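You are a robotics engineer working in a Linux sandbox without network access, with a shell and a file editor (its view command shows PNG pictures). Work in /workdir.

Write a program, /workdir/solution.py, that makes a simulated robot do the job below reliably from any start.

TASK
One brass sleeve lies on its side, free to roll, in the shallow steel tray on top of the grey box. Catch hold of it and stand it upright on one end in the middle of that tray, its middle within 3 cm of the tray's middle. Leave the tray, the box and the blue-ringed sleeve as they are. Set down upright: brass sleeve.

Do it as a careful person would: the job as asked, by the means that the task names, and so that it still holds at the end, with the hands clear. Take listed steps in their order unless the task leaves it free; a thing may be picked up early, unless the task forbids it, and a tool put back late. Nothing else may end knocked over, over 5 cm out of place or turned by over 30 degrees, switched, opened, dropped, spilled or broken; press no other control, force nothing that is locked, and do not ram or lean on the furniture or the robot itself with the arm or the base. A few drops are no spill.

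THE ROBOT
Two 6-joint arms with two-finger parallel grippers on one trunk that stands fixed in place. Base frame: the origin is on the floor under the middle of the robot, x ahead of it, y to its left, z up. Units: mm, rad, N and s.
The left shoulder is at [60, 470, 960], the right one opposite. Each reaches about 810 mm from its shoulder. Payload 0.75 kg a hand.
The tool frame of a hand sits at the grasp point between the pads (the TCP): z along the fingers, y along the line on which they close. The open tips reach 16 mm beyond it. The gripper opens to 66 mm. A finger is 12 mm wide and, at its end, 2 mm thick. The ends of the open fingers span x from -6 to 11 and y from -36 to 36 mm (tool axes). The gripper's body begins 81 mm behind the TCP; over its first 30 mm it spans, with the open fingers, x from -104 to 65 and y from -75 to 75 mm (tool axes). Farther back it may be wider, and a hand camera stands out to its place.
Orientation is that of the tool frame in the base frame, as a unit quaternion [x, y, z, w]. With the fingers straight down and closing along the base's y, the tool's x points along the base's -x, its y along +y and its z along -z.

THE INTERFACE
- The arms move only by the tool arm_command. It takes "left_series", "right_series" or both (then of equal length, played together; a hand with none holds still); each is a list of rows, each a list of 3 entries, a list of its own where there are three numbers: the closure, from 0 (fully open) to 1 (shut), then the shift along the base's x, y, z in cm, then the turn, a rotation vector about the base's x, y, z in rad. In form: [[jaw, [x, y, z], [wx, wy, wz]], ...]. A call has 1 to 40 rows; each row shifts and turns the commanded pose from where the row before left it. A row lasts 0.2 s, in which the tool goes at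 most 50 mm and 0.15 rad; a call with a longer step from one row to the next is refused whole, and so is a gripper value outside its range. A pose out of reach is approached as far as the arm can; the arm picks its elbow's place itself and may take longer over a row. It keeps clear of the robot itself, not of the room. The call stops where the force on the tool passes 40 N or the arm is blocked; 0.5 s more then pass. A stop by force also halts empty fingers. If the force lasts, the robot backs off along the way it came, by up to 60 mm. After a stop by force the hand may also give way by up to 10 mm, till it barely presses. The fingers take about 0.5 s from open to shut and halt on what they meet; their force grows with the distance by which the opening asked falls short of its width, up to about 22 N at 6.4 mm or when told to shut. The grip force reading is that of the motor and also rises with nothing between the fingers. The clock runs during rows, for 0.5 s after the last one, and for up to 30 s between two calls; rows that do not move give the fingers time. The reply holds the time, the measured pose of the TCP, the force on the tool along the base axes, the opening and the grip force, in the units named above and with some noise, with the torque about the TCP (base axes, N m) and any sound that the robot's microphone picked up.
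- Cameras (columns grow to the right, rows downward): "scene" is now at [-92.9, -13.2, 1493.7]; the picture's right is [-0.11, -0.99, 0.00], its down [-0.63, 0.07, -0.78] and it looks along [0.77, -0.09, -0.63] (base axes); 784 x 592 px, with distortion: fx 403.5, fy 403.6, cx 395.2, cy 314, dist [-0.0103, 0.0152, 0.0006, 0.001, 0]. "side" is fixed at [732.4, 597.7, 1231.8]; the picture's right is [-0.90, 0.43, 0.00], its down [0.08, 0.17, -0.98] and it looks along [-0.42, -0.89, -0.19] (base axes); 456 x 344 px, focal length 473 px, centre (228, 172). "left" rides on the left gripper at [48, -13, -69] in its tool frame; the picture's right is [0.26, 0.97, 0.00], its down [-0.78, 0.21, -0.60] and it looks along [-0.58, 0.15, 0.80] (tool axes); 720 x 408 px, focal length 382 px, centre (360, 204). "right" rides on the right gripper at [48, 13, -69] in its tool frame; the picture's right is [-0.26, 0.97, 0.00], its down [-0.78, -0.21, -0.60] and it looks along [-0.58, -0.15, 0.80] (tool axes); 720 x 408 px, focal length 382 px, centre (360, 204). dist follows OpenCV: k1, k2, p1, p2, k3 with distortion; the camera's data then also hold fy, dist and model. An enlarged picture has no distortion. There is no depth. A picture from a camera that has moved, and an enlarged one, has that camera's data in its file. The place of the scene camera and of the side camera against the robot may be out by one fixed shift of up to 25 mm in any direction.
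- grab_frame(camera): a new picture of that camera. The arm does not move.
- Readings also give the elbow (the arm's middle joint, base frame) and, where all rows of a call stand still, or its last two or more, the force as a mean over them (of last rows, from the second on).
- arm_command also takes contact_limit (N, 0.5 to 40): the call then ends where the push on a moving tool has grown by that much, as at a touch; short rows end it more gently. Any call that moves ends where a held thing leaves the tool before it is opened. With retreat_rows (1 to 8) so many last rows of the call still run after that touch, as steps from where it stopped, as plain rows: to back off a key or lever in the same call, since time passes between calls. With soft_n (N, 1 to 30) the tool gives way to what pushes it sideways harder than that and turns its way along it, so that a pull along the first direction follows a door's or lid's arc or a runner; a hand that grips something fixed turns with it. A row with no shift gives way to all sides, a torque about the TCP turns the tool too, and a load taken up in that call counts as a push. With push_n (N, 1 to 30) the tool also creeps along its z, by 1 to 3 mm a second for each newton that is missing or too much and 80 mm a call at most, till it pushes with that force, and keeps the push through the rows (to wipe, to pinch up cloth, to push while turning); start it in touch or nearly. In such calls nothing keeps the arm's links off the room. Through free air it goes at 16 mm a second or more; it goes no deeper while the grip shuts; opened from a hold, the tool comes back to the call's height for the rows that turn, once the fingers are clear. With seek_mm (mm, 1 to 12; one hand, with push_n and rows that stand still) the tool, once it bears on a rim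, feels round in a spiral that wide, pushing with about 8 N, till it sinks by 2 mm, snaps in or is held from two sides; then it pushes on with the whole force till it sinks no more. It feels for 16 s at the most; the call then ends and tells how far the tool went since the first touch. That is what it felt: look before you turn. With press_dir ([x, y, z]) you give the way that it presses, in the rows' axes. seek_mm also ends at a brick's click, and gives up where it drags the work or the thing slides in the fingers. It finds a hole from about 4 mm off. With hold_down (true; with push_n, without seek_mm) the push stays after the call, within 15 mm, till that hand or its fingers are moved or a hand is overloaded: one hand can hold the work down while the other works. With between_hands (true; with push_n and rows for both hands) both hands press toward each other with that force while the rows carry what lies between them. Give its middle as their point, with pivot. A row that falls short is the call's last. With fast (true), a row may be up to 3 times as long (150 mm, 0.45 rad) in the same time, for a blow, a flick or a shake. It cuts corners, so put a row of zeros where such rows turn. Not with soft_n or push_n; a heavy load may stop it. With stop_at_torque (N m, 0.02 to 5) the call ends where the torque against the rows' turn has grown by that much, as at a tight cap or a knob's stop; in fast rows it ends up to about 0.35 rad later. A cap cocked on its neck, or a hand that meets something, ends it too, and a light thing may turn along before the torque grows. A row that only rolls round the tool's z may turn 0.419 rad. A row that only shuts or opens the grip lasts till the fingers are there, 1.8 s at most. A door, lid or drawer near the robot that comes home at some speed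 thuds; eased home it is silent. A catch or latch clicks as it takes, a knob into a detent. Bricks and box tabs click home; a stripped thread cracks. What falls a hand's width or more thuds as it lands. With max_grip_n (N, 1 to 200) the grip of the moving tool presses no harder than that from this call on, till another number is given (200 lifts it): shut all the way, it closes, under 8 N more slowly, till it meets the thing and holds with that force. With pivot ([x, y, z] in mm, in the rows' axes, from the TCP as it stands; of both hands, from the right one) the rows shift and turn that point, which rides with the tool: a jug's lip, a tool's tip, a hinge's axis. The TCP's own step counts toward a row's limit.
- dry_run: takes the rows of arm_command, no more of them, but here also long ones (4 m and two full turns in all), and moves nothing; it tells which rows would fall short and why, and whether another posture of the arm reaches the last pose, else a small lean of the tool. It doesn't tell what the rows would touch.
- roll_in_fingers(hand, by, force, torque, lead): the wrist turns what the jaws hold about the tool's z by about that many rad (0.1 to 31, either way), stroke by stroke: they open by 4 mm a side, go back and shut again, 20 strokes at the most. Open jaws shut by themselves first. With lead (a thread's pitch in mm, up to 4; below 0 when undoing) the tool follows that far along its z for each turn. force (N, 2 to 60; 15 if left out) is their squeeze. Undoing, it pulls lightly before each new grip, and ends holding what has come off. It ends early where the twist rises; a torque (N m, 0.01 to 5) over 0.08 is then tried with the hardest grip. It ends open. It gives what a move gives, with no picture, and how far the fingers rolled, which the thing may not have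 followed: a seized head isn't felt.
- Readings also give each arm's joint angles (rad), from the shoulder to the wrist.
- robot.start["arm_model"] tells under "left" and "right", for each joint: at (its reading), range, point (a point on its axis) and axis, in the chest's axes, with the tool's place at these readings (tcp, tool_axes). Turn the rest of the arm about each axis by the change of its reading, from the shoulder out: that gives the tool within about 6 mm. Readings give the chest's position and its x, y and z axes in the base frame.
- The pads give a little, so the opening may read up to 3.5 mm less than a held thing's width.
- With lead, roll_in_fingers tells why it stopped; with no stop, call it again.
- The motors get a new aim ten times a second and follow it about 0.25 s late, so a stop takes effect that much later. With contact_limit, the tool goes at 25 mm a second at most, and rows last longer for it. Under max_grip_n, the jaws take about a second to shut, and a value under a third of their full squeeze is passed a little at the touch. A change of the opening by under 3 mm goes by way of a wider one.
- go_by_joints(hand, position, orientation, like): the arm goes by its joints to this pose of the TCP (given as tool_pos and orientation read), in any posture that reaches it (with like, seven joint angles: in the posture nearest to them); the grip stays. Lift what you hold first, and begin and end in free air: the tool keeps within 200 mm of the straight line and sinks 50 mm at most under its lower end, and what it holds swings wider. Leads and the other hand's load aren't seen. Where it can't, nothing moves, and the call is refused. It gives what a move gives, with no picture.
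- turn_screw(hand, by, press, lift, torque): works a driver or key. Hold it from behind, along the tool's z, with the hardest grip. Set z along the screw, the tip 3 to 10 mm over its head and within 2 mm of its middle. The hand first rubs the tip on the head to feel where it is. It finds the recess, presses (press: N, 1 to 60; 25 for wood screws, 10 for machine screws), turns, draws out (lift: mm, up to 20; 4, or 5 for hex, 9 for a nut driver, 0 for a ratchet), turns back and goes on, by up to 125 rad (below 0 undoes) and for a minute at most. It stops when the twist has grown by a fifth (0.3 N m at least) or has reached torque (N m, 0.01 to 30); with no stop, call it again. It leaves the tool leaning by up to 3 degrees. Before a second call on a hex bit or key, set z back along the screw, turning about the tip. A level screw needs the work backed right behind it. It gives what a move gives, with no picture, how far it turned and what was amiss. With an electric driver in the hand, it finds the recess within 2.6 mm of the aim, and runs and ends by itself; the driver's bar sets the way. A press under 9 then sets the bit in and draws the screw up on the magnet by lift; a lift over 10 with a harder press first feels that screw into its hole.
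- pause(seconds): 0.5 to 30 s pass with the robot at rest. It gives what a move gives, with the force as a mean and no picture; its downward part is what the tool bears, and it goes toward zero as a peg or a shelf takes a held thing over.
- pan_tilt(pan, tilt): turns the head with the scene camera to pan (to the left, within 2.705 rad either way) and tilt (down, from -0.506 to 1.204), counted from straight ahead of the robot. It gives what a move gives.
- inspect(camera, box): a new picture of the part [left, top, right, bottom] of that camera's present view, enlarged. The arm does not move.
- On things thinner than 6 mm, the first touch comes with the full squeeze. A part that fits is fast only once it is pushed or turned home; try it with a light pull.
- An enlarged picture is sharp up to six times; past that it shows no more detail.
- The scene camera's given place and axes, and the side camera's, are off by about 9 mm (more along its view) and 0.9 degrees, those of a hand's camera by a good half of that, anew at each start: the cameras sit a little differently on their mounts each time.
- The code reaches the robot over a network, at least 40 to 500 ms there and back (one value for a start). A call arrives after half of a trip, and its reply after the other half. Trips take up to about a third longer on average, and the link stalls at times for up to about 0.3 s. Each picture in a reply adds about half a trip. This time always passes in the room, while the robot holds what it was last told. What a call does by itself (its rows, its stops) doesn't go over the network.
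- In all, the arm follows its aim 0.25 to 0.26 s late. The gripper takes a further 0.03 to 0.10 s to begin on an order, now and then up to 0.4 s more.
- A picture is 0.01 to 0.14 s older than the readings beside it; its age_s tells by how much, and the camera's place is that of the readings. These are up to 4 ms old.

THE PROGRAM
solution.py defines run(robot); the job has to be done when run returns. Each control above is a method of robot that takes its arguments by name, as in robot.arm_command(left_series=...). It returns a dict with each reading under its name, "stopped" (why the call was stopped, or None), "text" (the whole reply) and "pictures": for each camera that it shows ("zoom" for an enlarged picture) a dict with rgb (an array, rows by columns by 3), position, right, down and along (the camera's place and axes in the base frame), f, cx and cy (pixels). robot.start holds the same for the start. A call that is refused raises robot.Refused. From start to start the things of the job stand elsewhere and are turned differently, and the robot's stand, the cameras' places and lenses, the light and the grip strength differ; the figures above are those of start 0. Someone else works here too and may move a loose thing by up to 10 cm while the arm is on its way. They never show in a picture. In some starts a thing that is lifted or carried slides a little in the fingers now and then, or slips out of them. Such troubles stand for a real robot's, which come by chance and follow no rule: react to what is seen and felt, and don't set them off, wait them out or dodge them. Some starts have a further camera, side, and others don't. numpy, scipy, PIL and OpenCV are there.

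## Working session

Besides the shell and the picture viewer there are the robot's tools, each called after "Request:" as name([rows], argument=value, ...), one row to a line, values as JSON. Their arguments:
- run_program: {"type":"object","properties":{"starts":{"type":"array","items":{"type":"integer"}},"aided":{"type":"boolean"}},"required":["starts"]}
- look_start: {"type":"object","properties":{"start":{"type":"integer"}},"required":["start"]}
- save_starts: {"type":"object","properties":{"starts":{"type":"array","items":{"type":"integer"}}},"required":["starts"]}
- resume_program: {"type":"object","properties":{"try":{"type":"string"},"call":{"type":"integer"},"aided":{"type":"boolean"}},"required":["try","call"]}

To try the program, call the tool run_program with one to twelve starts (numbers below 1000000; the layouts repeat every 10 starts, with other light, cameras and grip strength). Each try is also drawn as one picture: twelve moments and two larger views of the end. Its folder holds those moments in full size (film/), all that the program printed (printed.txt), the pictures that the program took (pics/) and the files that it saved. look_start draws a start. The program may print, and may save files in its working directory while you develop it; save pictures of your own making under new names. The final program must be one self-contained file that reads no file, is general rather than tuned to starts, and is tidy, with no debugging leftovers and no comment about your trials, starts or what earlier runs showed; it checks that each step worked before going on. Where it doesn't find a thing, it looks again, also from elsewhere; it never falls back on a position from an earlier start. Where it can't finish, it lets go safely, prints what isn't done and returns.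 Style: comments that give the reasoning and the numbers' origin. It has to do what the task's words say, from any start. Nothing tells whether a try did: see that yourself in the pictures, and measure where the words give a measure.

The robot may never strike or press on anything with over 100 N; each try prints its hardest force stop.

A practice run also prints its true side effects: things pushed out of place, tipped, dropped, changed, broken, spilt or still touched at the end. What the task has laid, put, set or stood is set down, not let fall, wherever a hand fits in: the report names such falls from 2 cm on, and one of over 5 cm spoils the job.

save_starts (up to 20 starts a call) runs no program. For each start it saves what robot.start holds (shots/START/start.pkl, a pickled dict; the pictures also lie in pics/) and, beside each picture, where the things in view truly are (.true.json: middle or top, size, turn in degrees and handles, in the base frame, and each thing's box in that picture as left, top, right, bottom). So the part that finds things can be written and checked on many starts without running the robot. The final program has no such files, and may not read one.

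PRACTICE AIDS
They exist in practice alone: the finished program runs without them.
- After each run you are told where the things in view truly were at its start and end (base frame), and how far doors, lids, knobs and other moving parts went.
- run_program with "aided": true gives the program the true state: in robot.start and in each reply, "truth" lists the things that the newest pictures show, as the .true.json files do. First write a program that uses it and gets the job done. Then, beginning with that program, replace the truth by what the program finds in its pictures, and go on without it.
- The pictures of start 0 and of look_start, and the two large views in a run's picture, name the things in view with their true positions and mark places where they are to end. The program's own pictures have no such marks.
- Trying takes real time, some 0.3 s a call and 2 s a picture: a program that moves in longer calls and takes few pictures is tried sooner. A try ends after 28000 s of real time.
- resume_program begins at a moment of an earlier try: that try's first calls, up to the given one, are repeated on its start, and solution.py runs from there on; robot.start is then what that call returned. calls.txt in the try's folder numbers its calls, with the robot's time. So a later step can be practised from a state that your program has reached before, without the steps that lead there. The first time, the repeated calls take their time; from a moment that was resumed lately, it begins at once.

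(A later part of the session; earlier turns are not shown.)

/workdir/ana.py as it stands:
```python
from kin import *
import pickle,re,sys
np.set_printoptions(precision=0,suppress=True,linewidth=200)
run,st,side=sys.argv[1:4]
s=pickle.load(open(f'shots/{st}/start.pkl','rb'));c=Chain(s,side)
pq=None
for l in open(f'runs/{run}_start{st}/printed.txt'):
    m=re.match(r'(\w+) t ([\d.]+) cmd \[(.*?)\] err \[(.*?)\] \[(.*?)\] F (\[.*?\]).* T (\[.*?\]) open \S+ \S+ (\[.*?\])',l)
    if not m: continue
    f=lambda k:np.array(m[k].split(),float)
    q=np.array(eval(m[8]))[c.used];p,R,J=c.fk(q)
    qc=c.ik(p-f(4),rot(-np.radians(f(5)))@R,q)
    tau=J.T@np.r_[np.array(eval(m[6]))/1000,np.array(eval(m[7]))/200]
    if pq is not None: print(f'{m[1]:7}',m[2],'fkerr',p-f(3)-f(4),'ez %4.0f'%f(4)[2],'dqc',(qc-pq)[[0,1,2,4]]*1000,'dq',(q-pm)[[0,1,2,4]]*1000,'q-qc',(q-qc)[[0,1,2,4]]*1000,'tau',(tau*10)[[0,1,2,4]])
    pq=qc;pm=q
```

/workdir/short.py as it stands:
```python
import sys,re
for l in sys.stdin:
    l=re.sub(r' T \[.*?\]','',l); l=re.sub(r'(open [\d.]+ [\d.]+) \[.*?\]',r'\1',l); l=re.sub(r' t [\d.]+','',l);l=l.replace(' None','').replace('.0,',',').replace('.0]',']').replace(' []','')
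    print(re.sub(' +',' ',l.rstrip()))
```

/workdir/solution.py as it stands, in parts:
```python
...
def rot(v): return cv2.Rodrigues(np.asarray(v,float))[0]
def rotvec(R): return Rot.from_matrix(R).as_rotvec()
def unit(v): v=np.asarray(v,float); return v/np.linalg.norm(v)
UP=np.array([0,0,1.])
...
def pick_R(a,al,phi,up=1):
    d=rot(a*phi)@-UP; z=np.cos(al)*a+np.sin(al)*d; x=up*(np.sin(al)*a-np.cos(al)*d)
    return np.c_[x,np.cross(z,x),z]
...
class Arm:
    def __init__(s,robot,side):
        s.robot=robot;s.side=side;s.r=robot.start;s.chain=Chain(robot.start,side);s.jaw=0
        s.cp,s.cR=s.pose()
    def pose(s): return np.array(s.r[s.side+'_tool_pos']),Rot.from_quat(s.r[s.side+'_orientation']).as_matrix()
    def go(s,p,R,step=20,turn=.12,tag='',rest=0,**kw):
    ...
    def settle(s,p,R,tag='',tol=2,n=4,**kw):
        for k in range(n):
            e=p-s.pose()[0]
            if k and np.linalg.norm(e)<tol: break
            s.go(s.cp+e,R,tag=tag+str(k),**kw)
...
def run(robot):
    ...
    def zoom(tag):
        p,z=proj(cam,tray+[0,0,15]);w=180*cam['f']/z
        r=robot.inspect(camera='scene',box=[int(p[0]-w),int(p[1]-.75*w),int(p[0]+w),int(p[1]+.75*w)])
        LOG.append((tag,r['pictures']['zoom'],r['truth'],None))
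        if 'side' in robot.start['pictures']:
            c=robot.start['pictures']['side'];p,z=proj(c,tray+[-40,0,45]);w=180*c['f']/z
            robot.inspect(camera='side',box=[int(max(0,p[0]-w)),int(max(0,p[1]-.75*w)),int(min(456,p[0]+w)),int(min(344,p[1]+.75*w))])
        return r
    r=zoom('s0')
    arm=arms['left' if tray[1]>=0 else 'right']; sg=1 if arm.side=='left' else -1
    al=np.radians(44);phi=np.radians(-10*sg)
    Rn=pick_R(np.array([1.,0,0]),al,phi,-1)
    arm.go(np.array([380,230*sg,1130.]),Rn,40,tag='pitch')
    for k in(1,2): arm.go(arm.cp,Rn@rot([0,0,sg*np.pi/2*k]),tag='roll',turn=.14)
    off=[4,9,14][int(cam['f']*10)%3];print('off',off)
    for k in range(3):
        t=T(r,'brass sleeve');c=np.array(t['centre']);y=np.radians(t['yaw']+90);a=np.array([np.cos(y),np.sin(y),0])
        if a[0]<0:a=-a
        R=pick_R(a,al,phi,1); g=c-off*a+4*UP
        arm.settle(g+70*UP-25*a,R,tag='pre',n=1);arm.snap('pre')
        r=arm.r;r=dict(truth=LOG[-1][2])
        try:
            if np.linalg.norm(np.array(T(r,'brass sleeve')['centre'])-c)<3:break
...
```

View /workdir/pics/m6.png

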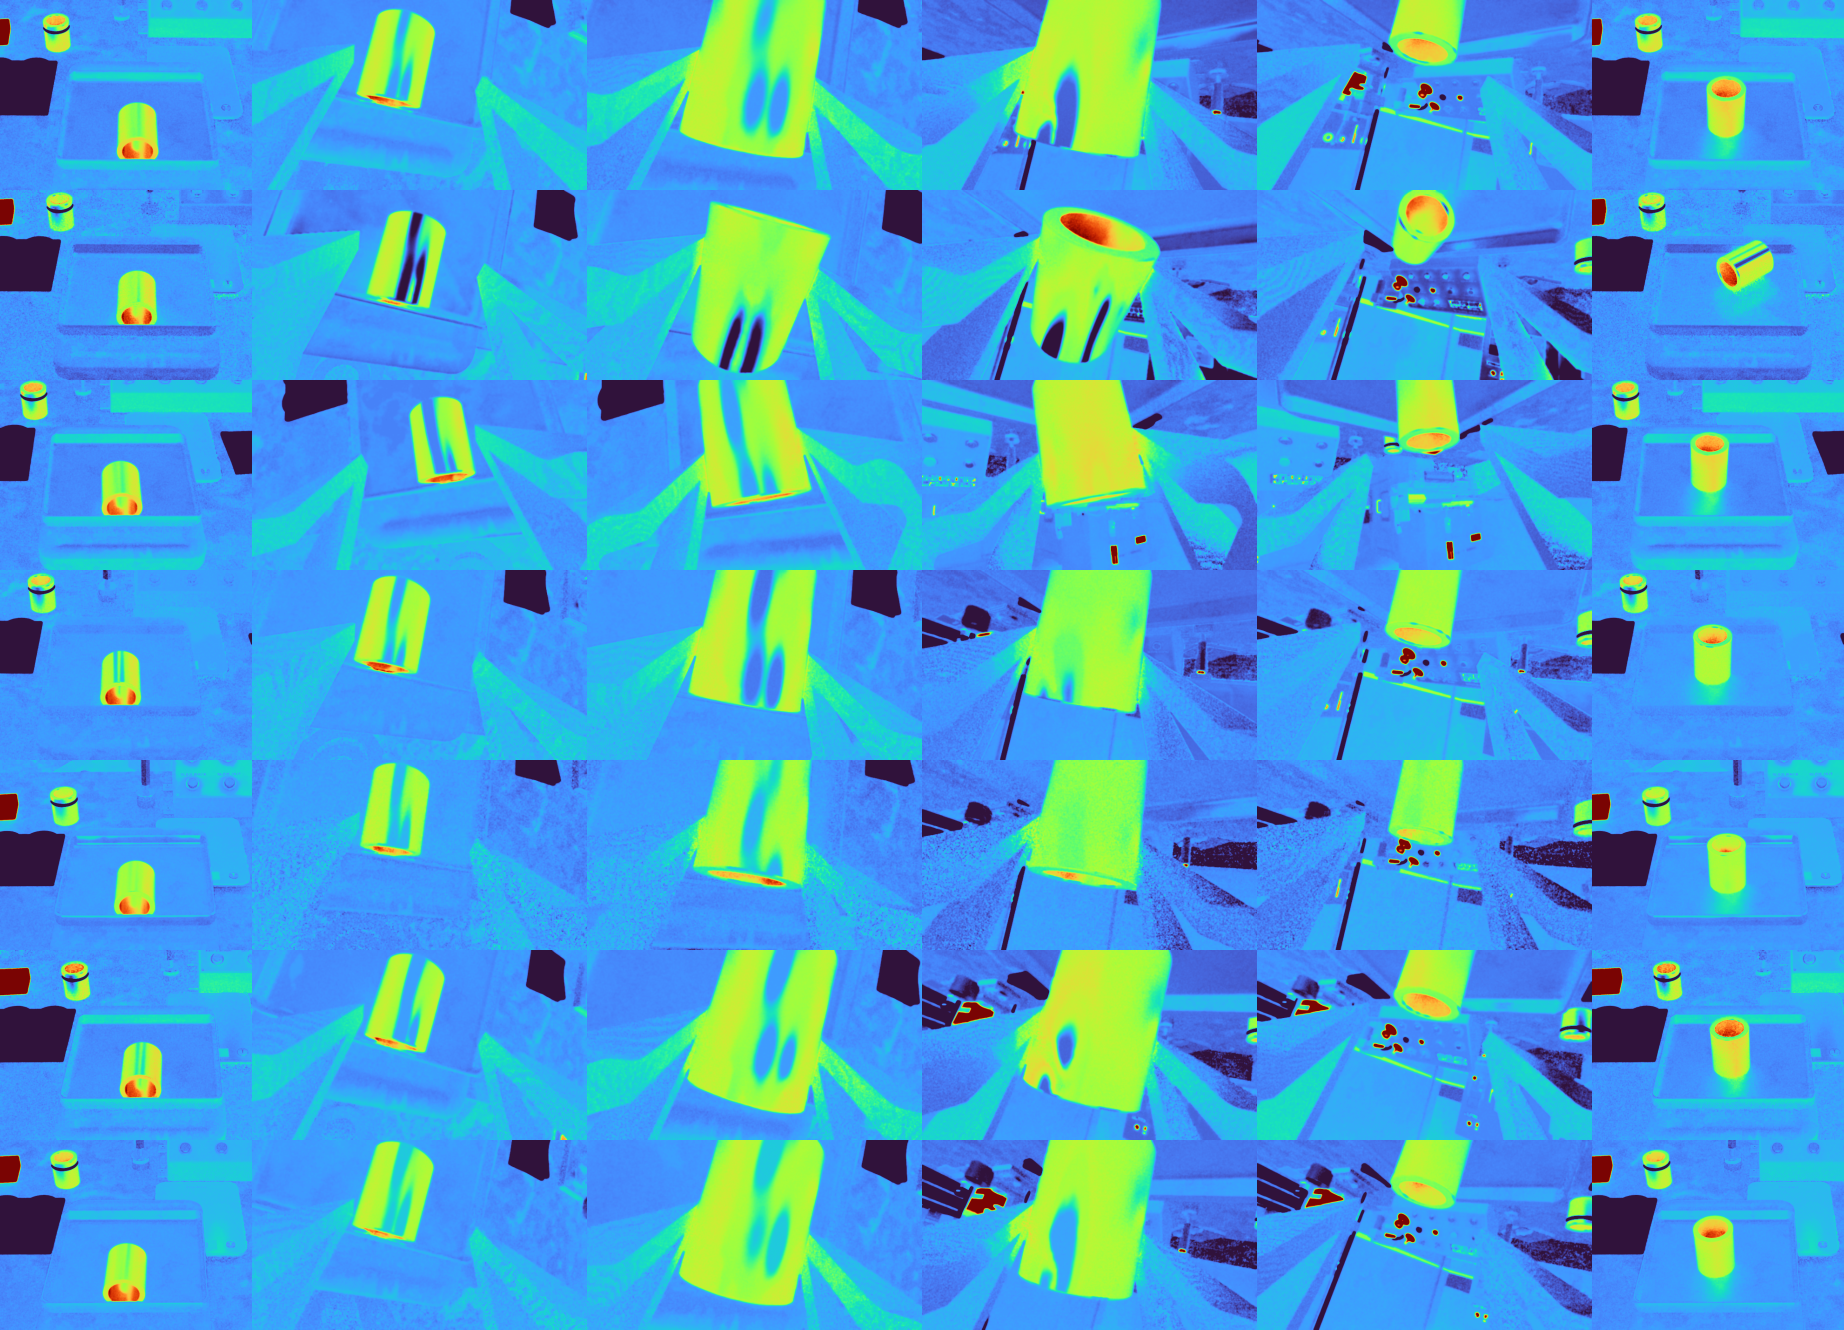

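```bash
cd /workdir; python3 - <<'E'
import pickle,cv2,numpy as np
from scipy.spatial.transform import Rotation as Rot
np.set_printoptions(precision=3,suppress=True)
rows=[]
for i in (0,3,5,6):
    L=pickle.load(open(f'runs/005_start{i}/log.pkl','rb'))
    t,p,_,r=[x for x in L if x[0]=='pre2'][0]
    side='right' if i==3 else 'left'
    R=Rot.from_quat(r[side+'_orientation']).as_matrix();P=np.array(r[side+'_tool_pos'])
    print(R.T@(p['position']-P),R.T@p['right'],R.T@p['along'])
    im=p['rgb'].copy(); im=(255*(im/255.)**.6).astype(np.uint8)
    for x in(-6,0,6,11):
      for y in(-33,33):
        d=P+R@[x,y,16]-p['position'];z=d@p['along']
        cv2.circle(im,(int(p['cx']+p['f']*(d@p['right'])/z),int(p['cy']+p['f']*(d@p['down'])/z)),2,(255,0,0),-1)
    rows.append(im)
cv2.imwrite('pics/m7.png',np.vstack([np.hstack(rows[:2]),np.hstack(rows[2:])])[...,::-1])
rows=[]
for i in range(20):
    s=pickle.load(open(f'shots/{i}/start.pkl','rb'))
    rows.append(cv2.resize(s['pictures']['left']['rgb'],(360,204),interpolation=cv2.INTER_AREA))
cv2.imwrite('pics/m8.png',np.vstack([np.hstack(rows[k:k+4]) for k in range(0,20,4)])[...,::-1])
E
```

```text
[ 47.122 -12.862 -68.305] [ 0.257  0.966 -0.001] [-0.576  0.154  0.803]
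[ 47.786  12.954 -69.651] [-0.254  0.967  0.004] [-0.577 -0.155  0.802]
[ 46.749 -12.839 -68.858] [0.255 0.967 0.   ] [-0.575  0.152  0.804]
[ 47.209 -12.713 -68.886] [ 0.258  0.966 -0.   ] [-0.577  0.154  0.802]
```

View /workdir/pics/m7.png

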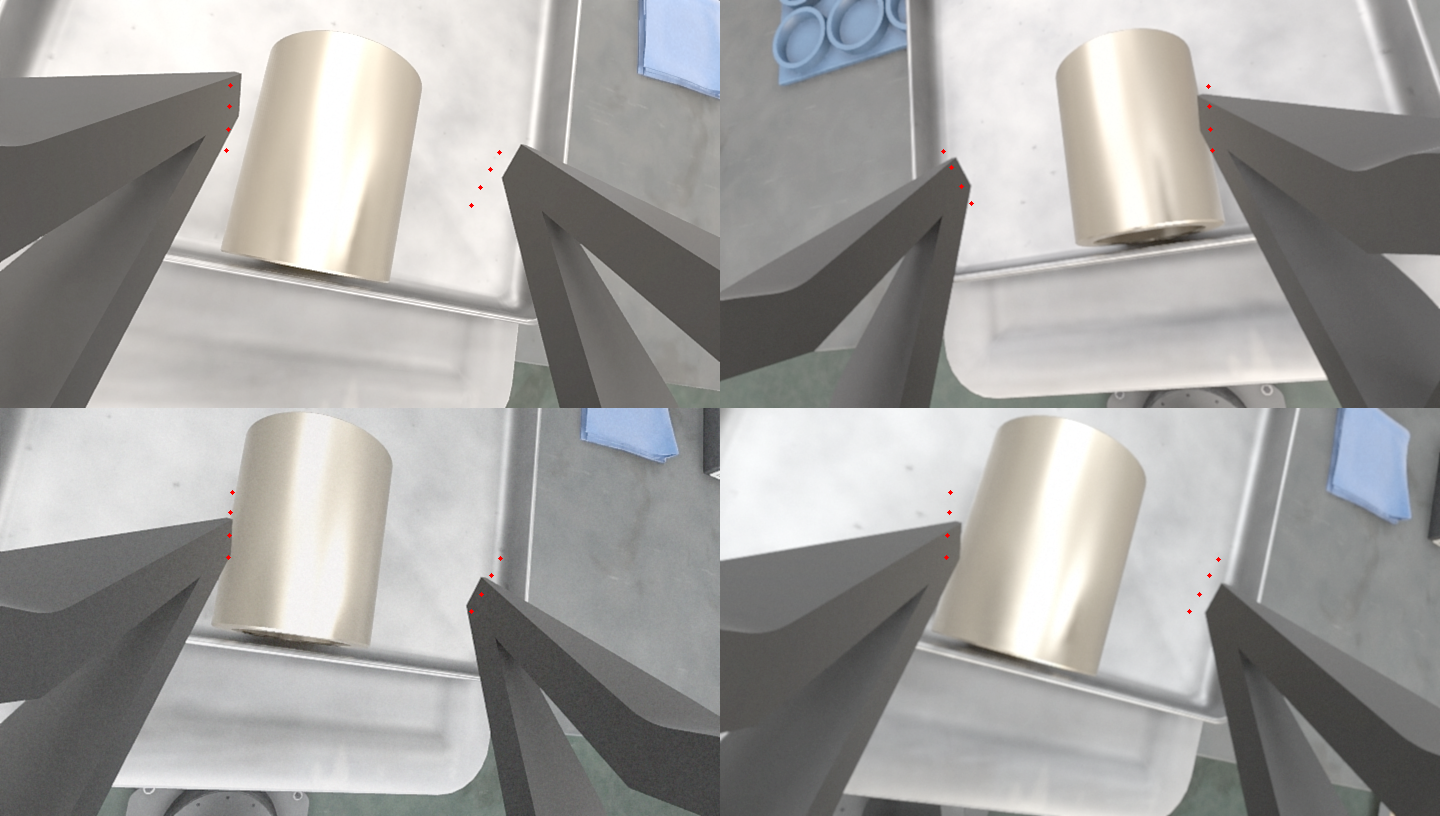

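```bash
cd /workdir; cp solution.py exp1.py; python3 - <<'E'
s=open('exp1.py').read()
s=s.replace("    r=zoom('s0')","    r=robot.start")
i=s.index("    off=[4,9,14]")
s=s[:i]+'''    off=11
    t=T(r,'brass sleeve');c=np.array(t['centre']);a=np.array([1.,0,0])
    R=pick_R(a,al,phi,1); g=c-off*a+1*UP
    sh=arm.chain.pt[1];h=unit((tray-sh)*[1,1,0]);R1=pick_R(h,np.pi/2-al,0,-1)
    def sweep(tag):
        for rad in(640,600,560,520,560,600,640,660,680,690,700,680,660):
            arm.go(sh+h*rad+150*UP,R1,8,tag=tag+str(rad))
    arm.settle(g+70*UP-25*a,R,tag='pre',n=1)
    arm.settle(g+40*UP-8*a,R,step=10,tag='pre2',n=1)
    arm.settle(g,R,step=6,tag='down')
    arm.jaw=1;arm.go(arm.cp,R,tag='shut',rest=2)
    arm.settle(g+80*UP-20*h,R,step=6,tag='lift',n=1)
    top=sh+h*600+150*UP
    Rb=R1@rot([0,0,np.pi]);w=rotvec(Rb@R.T);p0=arm.cp
    for k in(1,2,3,4):
        arm.go(top,rot(w*k/4)@R@rot([0,0,-sg*np.pi*k/4]),tag='turn')
    sweep('L')
    arm.go(tray+100*UP,R1,5,tag='over')
    arm.go(tray+50*UP,R1,3,tag='lower',rest=2,contact_limit=8)
    print(arm.r['text'])
    arm.jaw=0;arm.go(arm.cp,R1,tag='open',rest=2)
    arm.go(arm.cp-80*R1[:,2]+20*UP,R1,10,tag='back')
    sweep('E')
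    print(' '*2000)
'''
s=s.replace("s.cp,s.cR=s.pose()","s.cp,s.cR=s.pose();s.cR=np.diag([-1.,1,-1])")
open('solution.py','w').write(s)
E
```

```text
(no output)
```

Request:
run_program(starts=[1,6], aided=true)

```text
start 1: the program ran to its end; ended at 82 s after 46 calls; force stops 1, the hardest at 40 N; side effects: none; picture: runs/006_start1/film.png
truly, at the start (base frame, mm): brass sleeve middle [434.0, 0.0, 1010.0], turned -90.0 degrees; blank tray top [489.0, 0.0, 983.0], turned -90.0 degrees; steel tray middle [489.0, 0.0, 990.0], turned -90.0 degrees; box lid middle [489.0, 0.0, 967.0], turned 0.0 degrees; shipping box middle [489.0, 0.0, 911.0], turned 0.0 degrees
truly, at the end (base frame, mm): brass sleeve middle [471.0, 15.0, 1017.0], turned 42.0 degrees; blank tray top [488.0, 0.0, 983.0], turned -90.0 degrees; steel tray middle [488.0, 0.0, 990.0], turned -90.0 degrees; box lid middle [489.0, 0.0, 967.0], turned 0.0 degrees; shipping box middle [489.0, 0.0, 911.0], turned 0.0 degrees; parts scale tare button middle [648.0, -165.0, 869.0], slid to -0.0 (shut 0.0, open 2.0); parts scale middle [734.0, -110.0, 859.0], turned -90.0 degrees; pocket tray middle [724.0, 275.0, 858.0], turned -90.0 degrees
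truly, parts that move: parts scale tare button slides from 0 (shut) to 2 (open) mm: -0 at the start, -0 to -0 on the way, -0 at the end; slide back button slides from 0 (shut) to 4 (open) mm: -0 at the start, -0 to -0 on the way, -0 at the end; slide out button slides from 0 (shut) to 4 (open) mm: -0 at the start, -0 to -0 on the way, -0 at the end
1.0, 15.0, 1017.0], 42.0, 0)] []
E680 t 80.1 cmd [ 518.4  -32.2 1110.1] err [-26.3  27.8 -20.5] [ 4.   3.2 -0.6] F [22.5, -24.8, 10.9] None T [0.25, 0.22, 0.02] open 66.1 0.0 [0.831, 0.644, 0.0, 0.654, 0.003, 1.166, -0.014] None [([471.0, 15.0, 1017.0], 42.0, 0)] []
E660 t 81.4 cmd [ 505.   -17.5 1110.1] err [-25.8  27.5 -18.9] [ 3.8  3.1 -0.7] F [18.7, -21.1, 9.6] None T [0.3, 0.18, 0.05] open 66.1 0.1 [0.831, 0.524, 0.0, 0.857, 0.005, 1.077, -0.016] None [([471.0, 15.0, 1017.0], 42.0, 0)] []

start 6: the program ran to its end; ended at 82 s after 48 calls; force stops 1, the hardest at 40 N; side effects: none; picture: runs/006_start6/film.png
truly, at the start (base frame, mm): brass sleeve middle [465.0, 63.0, 1010.0], turned -90.0 degrees; blank tray top [520.0, 63.0, 983.0], turned -90.0 degrees; steel tray middle [520.0, 63.0, 990.0], turned -90.0 degrees; box lid middle [520.0, 63.0, 967.0], turned 0.0 degrees; shipping box middle [520.0, 63.0, 911.0], turned 0.0 degrees
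truly, at the end (base frame, mm): brass sleeve middle [499.0, 80.0, 1017.0], turned 34.0 degrees; blank tray top [513.0, 67.0, 983.0], turned -90.0 degrees; steel tray middle [513.0, 67.0, 990.0], turned -90.0 degrees; box lid middle [520.0, 63.0, 967.0], turned 0.0 degrees; shipping box middle [520.0, 63.0, 911.0], turned 0.0 degrees; parts scale tare button middle [679.0, -102.0, 869.0], slid to -0.0 (shut 0.0, open 2.0); parts scale middle [765.0, -47.0, 859.0], turned -90.0 degrees; pocket tray middle [755.0, 338.0, 858.0], turned -90.0 degrees; slide back button middle [920.0, -68.0, 922.0], slid to -0.0 (shut 0.0, open 4.0)
truly, parts that move: parts scale tare button slides from 0 (shut) to 2 (open) mm: -0 at the start, -0 to -0 on the way, -0 at the end; slide back button slides from 0 (shut) to 4 (open) mm: -0 at the start, -0 to -0 on the way, -0 at the end; slide out button slides from 0 (shut) to 4 (open) mm: -0 at the start, -0 to -0 on the way, -0 at the end; cycle start button slides from 0 (shut) to 4 (open) mm: -0 at the start, -0 to -0 on the way, -0 at the end
.0, 80.0, 1017.0], 34.0, 0)] []
E680 t 81.0 cmd [ 569.2   19.4 1109.9] err [-28.8  25.7 -30.1] [ 4.5  4.1 -1.3] F [25.6, -22.9, 11.3] None T [0.29, 0.35, -0.01] open 66.0 0.1 [0.721, 0.644, 0.0, 0.679, 0.01, 1.159, -0.033] None [([499.0, 80.0, 1017.0], 34.0, 0)] []
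E660 t 82.2 cmd [ 554.2   32.7 1109.9] err [-28.7  25.6 -24.8] [ 4.2  3.7 -1.4] F [23.5, -20.4, 10.3] None T [0.31, 0.26, 0.01] open 66.0 0.1 [0.721, 0.525, 0.0, 0.869, 0.01, 1.077, -0.033] None [([499.0, 80.0, 1017.0], 34.0, 0)] []
```

```bash
cd /workdir; sed -i "s/,'tau',(tau\*10)\[\[0,1,2,4\]\])/,'q3 %.2f F %.0f'%(q[2],np.linalg.norm(eval(m[6]))),'STOP' if 'stopped' in l else '')/; s/'fkerr',p-f(3)-f(4),//" ana.py; python3 ana.py 006 1 left; python3 ana.py 006 6 left | grep -E '^(L|E)'; grep -h stopped runs/006*/printed.txt | python3 short.py
```

```text
roll    10.3 ez    1 dqc [ 0. -0.  1. -2.] dq [-5.  0.  2. -4.] q-qc [ -6.   3. -15.  21.] q3 1.82 F 13 
roll    13.4 ez    2 dqc [ 1.  1. -1.  1.] dq [ 7.  4. -7. 17.] q-qc [ -1.   5. -22.  37.] q3 1.81 F 4 
pre0    16.5 ez    0 dqc [ 272.  737. -786.  206.] dq [ 270.  731. -772.  196.] q-qc [-3. -1. -7. 26.] q3 1.04 F 22 
pre20   18.0 ez    4 dqc [-28.  38.  35. -70.] dq [-21.  39.  23. -66.] q-qc [  4.   0. -19.  30.] q3 1.06 F 8 
down0   20.3 ez    3 dqc [ -24.   20.  111. -114.] dq [ -26.   17.  117. -117.] q-qc [  2.  -2. -14.  27.] q3 1.18 F 7 
shut    21.8 ez    2 dqc [-1. -0.  0. -2.] dq [ 0.  0.  5. -6.] q-qc [ 2. -2. -9. 23.] q3 1.18 F 13 
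lift0   25.3 ez  -40 dqc [  16.  -93. -120.  168.] dq [  16.  -23. -118.  175.] q-qc [ 2. 68. -7. 30.] q3 1.06 F 15 
turn    27.2 ez  -35 dqc [-146.   -2.  -68. -119.] dq [-145.    0.  -95.  -94.] q-qc [  3.  70. -34.  55.] q3 0.97 F 13 
turn    29.1 ez  -36 dqc [ -46.  -50.   75. -105.] dq [ -51.  -47.   74. -115.] q-qc [ -2.  73. -34.  46.] q3 1.04 F 30 
turn    31.0 ez  -37 dqc [-49. -20.  23. -50.] dq [-49. -28.  42. -62.] q-qc [ -2.  65. -16.  34.] q3 1.09 F 31 
turn    33.0 ez  -38 dqc [-52.   5. -18.  17.] dq [-52.  -1.  -6.   9.] q-qc [-3. 59. -3. 26.] q3 1.08 F 25 
L640    34.8 ez  -14 dqc [  -1.  190. -313.  119.] dq [   0.  144. -302.  115.] q-qc [-1. 12.  8. 22.] q3 0.78 F 36 
L600    36.1 ez  -61 dqc [  -0. -193.  317. -124.] dq [  0.   0. 126. -47.] q-qc [  -1.  206. -184.   99.] q3 0.90 F 28 STOP
L560    38.0 ez  -80 dqc [   1. -156.  229.  -74.] dq [   0. -132.  267. -103.] q-qc [  -2.  229. -146.   71.] q3 1.17 F 28 
L520    39.8 ez  -73 dqc [  -0. -137.  183.  -42.] dq [   0. -156.  220.  -64.] q-qc [  -2.  211. -108.   49.] q3 1.39 F 24 
L560    41.5 ez  -56 dqc [  -1.  139. -187.   44.] dq [   0.  103. -201.   61.] q-qc [  -1.  174. -122.   66.] q3 1.19 F 26 
L600    43.4 ez  -59 dqc [   3.  154. -224.   72.] dq [   2.  175. -275.  103.] q-qc [  -2.  195. -173.   97.] q3 0.92 F 32 
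L640    45.1 ez  -59 dqc [  -0.  194. -320.  126.] dq [   0.  332. -608.  277.] q-qc [  -2.  333. -462.  247.] q3 0.31 F 22 
L660    46.0 ez  -60 dqc [  -0.  140. -245.  105.] dq [  0.  10. -17.   9.] q-qc [  -1.  203. -234.  152.] q3 0.29 F 18 
L640    35.8 ez  -16 dqc [  -1.  190. -307.  117.] dq [  -2.  146. -295.  112.] q-qc [-3.  8. 22. 13.] q3 0.80 F 37 
L600    37.2 ez  -59 dqc [   0. -190.  310. -118.] dq [  0.  -5. 119. -37.] q-qc [  -3.  193. -168.   94.] q3 0.92 F 34 STOP
L560    38.9 ez  -80 dqc [   2. -156.  229.  -77.] dq [   0. -127.  263.  -98.] q-qc [  -5.  222. -135.   73.] q3 1.18 F 29 
L520    40.8 ez  -75 dqc [  -1. -137.  184.  -42.] dq [   0. -149.  215.  -70.] q-qc [  -3.  211. -103.   45.] q3 1.40 F 26 
L560    42.7 ez  -57 dqc [   1.  139. -186.   46.] dq [   0.   98. -195.   60.] q-qc [  -4.  170. -113.   60.] q3 1.20 F 28 
L600    44.4 ez  -58 dqc [  -0.  154. -228.   75.] dq [   0.  178. -287.  112.] q-qc [  -4.  194. -171.   97.] q3 0.92 F 34 
L640    46.2 ez  -56 dqc [   0.  194. -319.  123.] dq [   0.  309. -569.  247.] q-qc [  -4.  309. -422.  221.] q3 0.35 F 6 
L660    47.1 ez  -59 dqc [  -0.  142. -248.  108.] dq [  0.  39. -63.  32.] q-qc [  -4.  206. -237.  145.] q3 0.28 F 20 
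L600 cmd [ 464.5 26.8 1110.1] err [ 20.7 -23.7 -61.1] [ 5.2 4.6 -0.7] F [-17.2, 17.2, -14.8] open 53.9 32.9 stopped in row 4 (left hand): the force on the tool passed its limit at 40 N (the readings are from after the stop); the commanded pose is now the measured one [([484, 1, 1036], 35, 8)]
lower cmd [ 489. 0. 1033.] err [-16.8 17.3 -1.9] [ 2.8 2.3 -0.8] F [-9.5, 10.7, -7.7] open 53.1 32.9 stopped in row 8 (left hand): the force on the tool changed by as much as was asked; the commanded pose now lies on the row's line, as far along as the tool got [([471, 15, 1017], 42, 0)]
stopped in row 8 (left hand): the force on the tool changed by as much as was asked; the commanded pose now lies on the row's line, as far along as the tool got
L600 cmd [ 509.3 72.5 1109.9] err [ 22.3 -18.8 -58.9] [ 4.6 5. -0.5] F [-22.4, 19.1, -16] open 54.0 31.5 stopped in row 4 (left hand): the force on the tool passed its limit at 40 N (the readings are from after the stop); the commanded pose is now the measured one [([527, 55, 1041], 37, 12)]
lower cmd [ 520. 63. 1033.] err [-17.5 15.6 -7.6] [ 3.1 2.5 -1.3] F [-4.8, 2, -3.6] open 53.5 31.1 stopped in row 8 (left hand): the force on the tool changed by as much as was asked; the commanded pose now lies on the row's line, as far along as the tool got [([499, 79, 1017], 34, 1)]
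stopped in row 8 (left hand): the force on the tool changed by as much as was asked; the commanded pose now lies on the row's line, as far along as the tool gotTraceback (most recent call last):
  File "/workdir/ana.py", line 14, in <module>
    if pq is not None: print(f'{m[1]:7}',m[2],'ez %4.0f'%f(4)[2],'dqc',(qc-pq)[[0,1,2,4]]*1000,'dq',(q-pm)[[0,1,2,4]]*1000,'q-qc',(q-qc)[[0,1,2,4]]*1000,'q3 %.2f F %.0f'%(q[2],np.linalg.norm(eval(m[6]))),'STOP' if 'stopped' in l else '')
                                                                        ~~^~~
TypeError: unsupported operand type(s) for -: 'NoneType' and 'float'
Traceback (most recent call last):
  File "/workdir/ana.py", line 14, in <module>
    if pq is not None: print(f'{m[1]:7}',m[2],'ez %4.0f'%f(4)[2],'dqc',(qc-pq)[[0,1,2,4]]*1000,'dq',(q-pm)[[0,1,2,4]]*1000,'q-qc',(q-qc)[[0,1,2,4]]*1000,'q3 %.2f F %.0f'%(q[2],np.linalg.norm(eval(m[6]))),'STOP' if 'stopped' in l else '')
                                                                        ~~^~~
TypeError: unsupported operand type(s) for -: 'NoneType' and 'float'
```

```bash
cd /workdir; for i in 1 6; do grep -E '^(L|E|over|lower|open|back)' runs/006_start$i/printed.txt | sed -E 's/ t [0-9.]+ cmd \[[^]]*\]//; s/ T \[[^]]*\]//; s/stopped in.*\[\(/STOP [(/; s/None//g; s/ +/ /g; s/\[\]//; s/\.0,/,/g'; echo; done
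```

```text
L640 err [ -2.1 1.1 -14.1] [ 1.8 1.6 -0.7] F [-21.3, 22.8, -17.9] open 53.9 32.8 [0.829, 0.572, 0, 0.778, 0.009, 1.066, -0.016] [([489, -4, 1084.0], 35, 3)] 
L600 err [ 20.7 -23.7 -61.1] [ 5.2 4.6 -0.7] F [-17.2, 17.2, -14.8] open 53.9 32.9 [0.829, 0.572, 0, 0.904, 0.009, 1.019, -0.016] STOP [([484, 1, 1036.0], 35, 8)] 
L560 err [ 24.6 -27.4 -79.8] [ 6.6 5.9 -0.7] F [18.8, -21, -0.4] open 53.9 32.3 [0.829, 0.44, 0, 1.171, 0.007, 0.916, -0.016] [([461, 27, 1017.0], 38, 0)] 
L520 err [ 23.2 -26.1 -73.4] [ 6.4 5.8 -0.6] F [15.9, -17.7, -1.3] open 53.9 32.3 [0.829, 0.284, 0, 1.391, 0.01, 0.852, -0.017] [([433, 58, 1023.0], 38, 0)] 
L560 err [ 19.2 -22.1 -56.2] [ 5. 4.5 -0.6] F [-15.3, 15.8, -13.2] open 53.9 32.0 [0.829, 0.387, 0, 1.19, 0.009, 0.913, -0.016] [([456, 32, 1040.0], 38, 2)] 
L600 err [ 19.1 -22.7 -58.6] [ 4.9 4.7 -0.7] F [-19.8, 19.9, -15.2] open 53.1 33.1 [0.831, 0.562, 0, 0.915, 0.01, 1.016, -0.014] [([482, 2, 1035.0], 41, 3)] 
L640 err [ 20.3 -24.1 -59.4] [ 4.9 4.7 -0.7] F [-12.5, 15, -10.2] open 53.1 33.2 [0.831, 0.894, 0, 0.307, 0.01, 1.293, -0.012] [([511, -29, 1034.0], 41, 3)] 
L660 err [ 7. -9.5 -59.5] [ 5.1 4.7 -0.8] F [-11.1, 11.7, -8.4] open 53.1 32.6 [0.831, 0.904, 0, 0.29, 0.01, 1.302, -0.012] [([511, -29, 1034.0], 41, 3)] 
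L680 err [ -6.3 5.1 -59.5] [ 5. 4.7 -0.8] F [-10, 11.4, -7.9] open 53.1 33.1 [0.829, 0.904, 0, 0.288, 0.01, 1.302, -0.012] [([511, -29, 1034.0], 41, 3)] 
L690 err [-13.1 12.5 -59.5] [ 5. 4.7 -0.8] F [-6.3, 5.8, -4.5] open 53.1 33.2 [0.829, 0.904, 0, 0.288, 0.01, 1.302, -0.012] [([511, -29, 1034.0], 41, 3)] 
L700 err [-19.5 19.7 -59.4] [ 4.9 4.6 -0.7] F [-3.2, 3.9, -2.1] open 53.1 33.0 [0.829, 0.904, 0, 0.288, 0.01, 1.3, -0.012] [([512, -30, 1035.0], 41, 3)] 
L680 err [-15.8 15.8 -78.4] [ 5.9 5.4 -0.7] F [25.9, -28.1, 5.9] open 53.1 33.1 [0.829, 0.73, 0, 0.675, 0.01, 1.108, -0.014] [([501, -18, 1017.0], 42, 0)] 
L660 err [-15.6 16.2 -78.4] [ 5.9 5.5 -0.7] F [23.3, -25.6, 3.0] open 53.1 33.2 [0.829, 0.613, 0, 0.883, 0.01, 1.021, -0.016] [([488, -3, 1017.0], 42, 0)] 
over err [-16. 16.6 -51.6] [ 3.8 3.4 -0.7] F [15.8, -17.6, 8.6] open 53.1 32.8 [0.829, 0.468, 0, 1.15, 0.009, 0.846, -0.019] [([472, 15, 1017.0], 42, 0)] 
lower err [-16.8 17.3 -1.9] [ 2.8 2.3 -0.8] F [-9.5, 10.7, -7.7] open 53.1 32.9 [0.829, 0.447, 0, 1.194, 0.009, 0.796, -0.021] STOP [([471, 15, 1017.0], 42, 0)] 
open err [-17.4 18. -2.1] [ 3. 2.4 -0.7] F [-7, 6.8, -4.0] [-5.69, 6.28, -4.05] open 66.1 0.1 [0.829, 0.449, 0, 1.194, 0.009, 0.801, -0.021] [([471, 15, 1017.0], 42, 0)] 
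back err [-12.6 12.8 -11.6] [ 3.8 3.1 -0.7] F [7.9, -7.8, -1.7] open 66.1 0.1 [0.831, 0.271, 0, 1.232, 0.005, 0.958, -0.017] [([471, 15, 1017.0], 42, 0)] 
E640 err [-17.4 17.1 2.3] [ 2.7 2.2 -0.6] F [-15.1, 16.4, -8.8] open 66.1 0.1 [0.831, 0.489, 0, 0.857, 0.005, 1.089, -0.016] [([471, 15, 1017.0], 42, 0)] 
E600 err [-11.9 12.3 -12.6] [ 3.6 2.9 -0.7] F [15.6, -17.8, 7.6] open 66.1 0.1 [0.829, 0.347, 0, 1.122, 0.005, 0.988, -0.017] [([471, 15, 1017.0], 42, 0)] 
E560 err [-11.7 12.9 -9.4] [ 3.5 2.8 -0.8] F [12.9, -15, 6.6] open 66.1 0.1 [0.829, 0.192, 0, 1.34, 0.007, 0.922, -0.017] [([471, 15, 1017.0], 42, 0)] 
E520 err [-13.2 12.9 -4.6] [ 3.3 2.6 -0.6] F [12.5, -11.7, 6.8] open 66.1 0.1 [0.833, 0.049, 0, 1.515, 0.003, 0.885, -0.014] [([471, 15, 1017.0], 42, 0)] 
E560 err [-18.9 18.1 6.1] [ 2.4 1.7 -0.7] F [-9.6, 11.6, -8.1] open 66.1 0.0 [0.833, 0.148, 0, 1.358, 0.002, 0.918, -0.012] [([471, 15, 1017.0], 42, 0)] 
E600 err [-18. 17. 4.5] [ 2.4 1.8 -0.6] F [-13.1, 14, -9.2] open 66.1 0.1 [0.834, 0.304, 0, 1.143, 0.002, 0.981, -0.012] [([471, 15, 1017.0], 42, 0)] 
E640 err [-16.6 16.4 3.2] [ 2.5 1.9 -0.7] F [-15.9, 17.6, -11.4] open 66.1 0.0 [0.831, 0.49, 0, 0.853, 0.003, 1.084, -0.014] [([471, 15, 1017.0], 42, 0)] 
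E660 err [-16.3 16.5 1.4] [ 2.5 1.9 -0.7] F [-18.6, 20.1, -12.3] open 66.1 0.0 [0.831, 0.607, 0, 0.658, 0.003, 1.162, -0.014] [([471, 15, 1017.0], 42, 0)] 
E680 err [-17.6 18.4 2.7] [ 2.5 1.9 -0.7] F [-9.4, 9.3, -4.2] open 66.1 0.0 [0.831, 0.813, 0, 0.269, 0.003, 1.346, -0.014] [([471, 15, 1017.0], 42, 0)] 
E690 err [-24.2 25.6 2.7] [ 2.4 1.8 -0.6] F [-6.8, 6.1, -3.1] open 66.1 0.0 [0.831, 0.82, 0, 0.255, 0.003, 1.353, -0.014] [([471, 15, 1017.0], 42, 0)] 
E700 err [-30. 31.9 1. ] [ 2.4 1.8 -0.6] F [-5.2, 5.1, -0.5] open 66.1 0.1 [0.831, 0.836, 0, 0.232, 0.003, 1.36, -0.014] [([471, 15, 1017.0], 42, 0)] 
E680 err [-26.3 27.8 -20.5] [ 4. 3.2 -0.6] F [22.5, -24.8, 10.9] open 66.1 0.0 [0.831, 0.644, 0, 0.654, 0.003, 1.166, -0.014] [([471, 15, 1017.0], 42, 0)] 
E660 err [-25.8 27.5 -18.9] [ 3.8 3.1 -0.7] F [18.7, -21.1, 9.6] open 66.1 0.1 [0.831, 0.524, 0, 0.857, 0.005, 1.077, -0.016] [([471, 15, 1017.0], 42, 0)] 

L640 err [ -1.9 2. -16.5] [ 1.7 1.8 -0.6] F [-24.6, 20.5, -19.4] open 54.0 31.6 [0.721, 0.565, 0, 0.801, 0.01, 1.051, -0.016] [([533, 49, 1084.0], 36, 8)] 
L600 err [ 22.3 -18.8 -58.9] [ 4.6 5. -0.5] F [-22.4, 19.1, -16.0] open 54.0 31.5 [0.721, 0.56, 0, 0.92, 0.009, 1.014, -0.016] STOP [([527, 55, 1041.0], 37, 12)] 
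L560 err [ 25.7 -22.2 -80.4] [ 6. 7. -0.6] F [21.5, -19.8, 0.1] open 53.5 31.0 [0.721, 0.433, 0, 1.183, 0.012, 0.916, -0.016] [([500, 78, 1020.0], 37, 4)] 
L520 err [ 26. -22.6 -75. ] [ 5.7 6.6 -0.4] F [19.3, -17.8, -0.6] open 53.5 31.1 [0.721, 0.284, 0, 1.398, 0.012, 0.846, -0.017] [([470, 104, 1025.0], 37, 5)] 
L560 err [ 21.4 -18.4 -56.8] [ 4.3 5.1 -0.5] F [-18.9, 16.2, -13.3] open 53.5 30.7 [0.721, 0.382, 0, 1.203, 0.012, 0.906, -0.017] [([496, 81, 1043.0], 37, 6)] 
L600 err [ 22. -19.2 -58.3] [ 4.4 5.2 -0.6] F [-22.8, 20, -16.2] open 53.5 31.2 [0.721, 0.56, 0, 0.916, 0.012, 1.018, -0.017] [([526, 54, 1042.0], 36, 6)] 
L640 err [ 24.1 -20.2 -56. ] [ 4. 4.7 -0.5] F [5.3, -3.4, -0.4] open 53.5 30.2 [0.721, 0.869, 0, 0.347, 0.01, 1.265, -0.014] [([558, 26, 1050.0], 36, 7)] 
L660 err [ 10.6 -7.9 -59.3] [ 4.4 4.8 -0.6] F [-13.8, 11.4, -9.4] open 53.5 30.4 [0.721, 0.908, 0, 0.284, 0.009, 1.297, -0.014] [([559, 26, 1040.0], 36, 6)] 
L680 err [ -4.4 5.4 -60.6] [ 4.5 5. -0.6] F [-11.7, 11.8, -9.0] open 53.5 30.6 [0.721, 0.911, 0, 0.281, 0.009, 1.299, -0.014] [([559, 26, 1039.0], 36, 5)] 
L690 err [-11.9 12. -60.6] [ 4.5 4.9 -0.5] F [-10.9, 11.1, -7.6] open 53.5 30.9 [0.721, 0.911, 0, 0.281, 0.009, 1.3, -0.014] [([559, 26, 1039.0], 36, 5)] 
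L700 err [-18.9 18.1 -64.3] [ 4.7 5.2 -0.5] F [-10.4, 8.7, -7.1] open 53.5 30.5 [0.721, 0.925, 0, 0.264, 0.009, 1.307, -0.014] [([561, 24, 1036.0], 36, 5)] 
L680 err [-17.1 15.1 -77.1] [ 5.4 5.7 -0.8] F [25, -22.2, 5.4] open 54.0 31.1 [0.723, 0.726, 0, 0.679, 0.009, 1.107, -0.019] [([545, 37, 1017.0], 35, 0)] 
L660 err [-16.9 15.1 -84. ] [ 5.9 6.4 -0.6] F [28, -24.4, 3.7] open 53.8 30.6 [0.723, 0.618, 0, 0.89, 0.009, 1.018, -0.019] [([532, 49, 1018.0], 36, 2)] 
over err [-16.6 15.4 -57.3] [ 4.4 4.2 -1. ] F [18.4, -17, 6.1] open 53.5 31.4 [0.721, 0.394, 0, 1.278, 0.009, 0.808, -0.028] [([499, 79, 1017.0], 35, 2)] 
lower err [-17.5 15.6 -7.6] [ 3.1 2.5 -1.3] F [-4.8, 2, -3.6] open 53.5 31.1 [0.723, 0.374, 0, 1.328, 0.012, 0.74, -0.037] STOP [([499, 79, 1017.0], 34, 1)] 
open err [-17.7 15.4 -7.5] [ 3. 2.5 -1.3] F [-5, 4.3, -2.5] [-4.91, 3.4, -2.98] open 66.0 0.2 [0.721, 0.374, 0, 1.328, 0.014, 0.742, -0.037] [([499, 80, 1017.0], 34, 0)] 
back err [-14.2 11.5 -15.2] [ 3.6 3.2 -1.4] F [13.2, -13.2, 4.0] open 66.0 0.0 [0.723, 0.187, 0, 1.363, 0.012, 0.908, -0.037] [([499, 80, 1017.0], 34, 0)] 
E640 err [-18.5 16. -2.9] [ 2.9 2.3 -1.5] F [-19, 17.9, -12.1] open 66.0 0.0 [0.723, 0.485, 0, 0.88, 0.01, 1.072, -0.035] [([499, 80, 1017.0], 34, 0)] 
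E600 err [-13.7 12.1 -19.6] [ 4. 3.5 -1.3] F [18.4, -17.2, 8.0] open 66.0 0.1 [0.723, 0.347, 0, 1.143, 0.009, 0.979, -0.033] [([499, 80, 1017.0], 34, 0)] 
E560 err [-14.3 12.4 -16.5] [ 4. 3.4 -1.2] F [15.2, -14.6, 7.9] open 66.0 0.0 [0.721, 0.192, 0, 1.358, 0.01, 0.915, -0.033] [([499, 80, 1017.0], 34, 0)] 
E520 err [-13.9 12.2 -13.5] [ 3.8 3.3 -1.4] F [13.9, -11.1, 6.7] open 66.0 0.0 [0.721, 0.054, 0, 1.532, 0.012, 0.874, -0.037] [([499, 80, 1017.0], 34, 0)] 
E560 err [-19.2 16.5 -1.9] [ 2.8 2.2 -1.4] F [-13.5, 10.9, -9.1] open 66.0 0.1 [0.721, 0.155, 0, 1.375, 0.012, 0.906, -0.037] [([499, 80, 1017.0], 34, 0)] 
E600 err [-19.6 17. -2.7] [ 2.8 2.2 -1.4] F [-15.9, 14.3, -11.2] open 66.0 0.1 [0.721, 0.302, 0, 1.166, 0.01, 0.967, -0.035] [([499, 80, 1017.0], 34, 0)] 
E640 err [-18.8 16.3 -3.3] [ 2.8 2.3 -1.4] F [-20, 17.1, -12.0] open 66.0 0.0 [0.721, 0.483, 0, 0.885, 0.01, 1.07, -0.035] [([499, 80, 1017.0], 34, 0)] 
E660 err [-18.3 15.8 -4.2] [ 2.9 2.4 -1.5] F [-23.2, 19.8, -13.6] open 66.0 0.0 [0.721, 0.6, 0, 0.686, 0.01, 1.152, -0.035] [([499, 80, 1017.0], 34, 0)] 
E680 err [-17.9 15.5 -0.4] [ 2.6 1.9 -1.4] F [-8.7, 8, -2.2] open 66.0 0.1 [0.721, 0.826, 0, 0.257, 0.01, 1.347, -0.033] [([499, 80, 1017.0], 34, 0)] 
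E690 err [-25.1 21.9 2.4] [ 2.3 1.6 -1.5] F [-0.2, 0.7, 4.1] open 66.0 0.0 [0.721, 0.827, 0, 0.246, 0.01, 1.349, -0.033] [([499, 80, 1017.0], 34, 0)] 
E700 err [-32.6 28.5 -5.4] [ 2.9 2.4 -1.5] F [-8.4, 6.5, -3.0] open 66.0 0.0 [0.721, 0.833, 0, 0.255, 0.01, 1.351, -0.033] [([499, 80, 1017.0], 34, 0)] 
E680 err [-28.8 25.7 -30.1] [ 4.5 4.1 -1.3] F [25.6, -22.9, 11.3] open 66.0 0.1 [0.721, 0.644, 0, 0.679, 0.01, 1.159, -0.033] [([499, 80, 1017.0], 34, 0)] 
E660 err [-28.7 25.6 -24.8] [ 4.2 3.7 -1.4] F [23.5, -20.4, 10.3] open 66.0 0.1 [0.721, 0.525, 0, 0.869, 0.01, 1.077, -0.033] [([499, 80, 1017.0], 34, 0)] 
```

```bash
cd /workdir; cat > t_ridge.py <<'E'
import pickle,cv2,numpy as np
def ridge(rgb,s):
    g=np.log(cv2.GaussianBlur(rgb.astype(np.float32).mean(2),(0,0),s)+20)
    gy,gx=np.gradient(g);gxy,gxx=np.gradient(gx);gyy=np.gradient(gy,axis=0)
    a,b=(gyy-gxx)/2,-gxy;h=np.hypot(a,b)
    lam=h-(gxx+gyy)/2
    r=np.minimum(lam,2*h)*s*s-.6*s*np.hypot(gx,gy)
    return np.tanh(np.maximum(r-.003,0)/.012)
rows=[]
for i in (0,2,3,5):
    L=pickle.load(open(f'runs/005_start{i}/log.pkl','rb'))
    d={t:p['rgb'] for t,p,_,_ in L}
    rows.append(np.hstack([(255*ridge(d[t],s)).astype(np.uint8)[-408-o:d[t].shape[0]-o,l:700] for t,s,o,l in(('s0',1.4,50,150),('pre',1.8,0,50),('top',1.8,0,0))]))
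cv2.imwrite('pics/m9.png',np.vstack(rows))
E
python3 t_ridge.py
```

```text
(no output)
```

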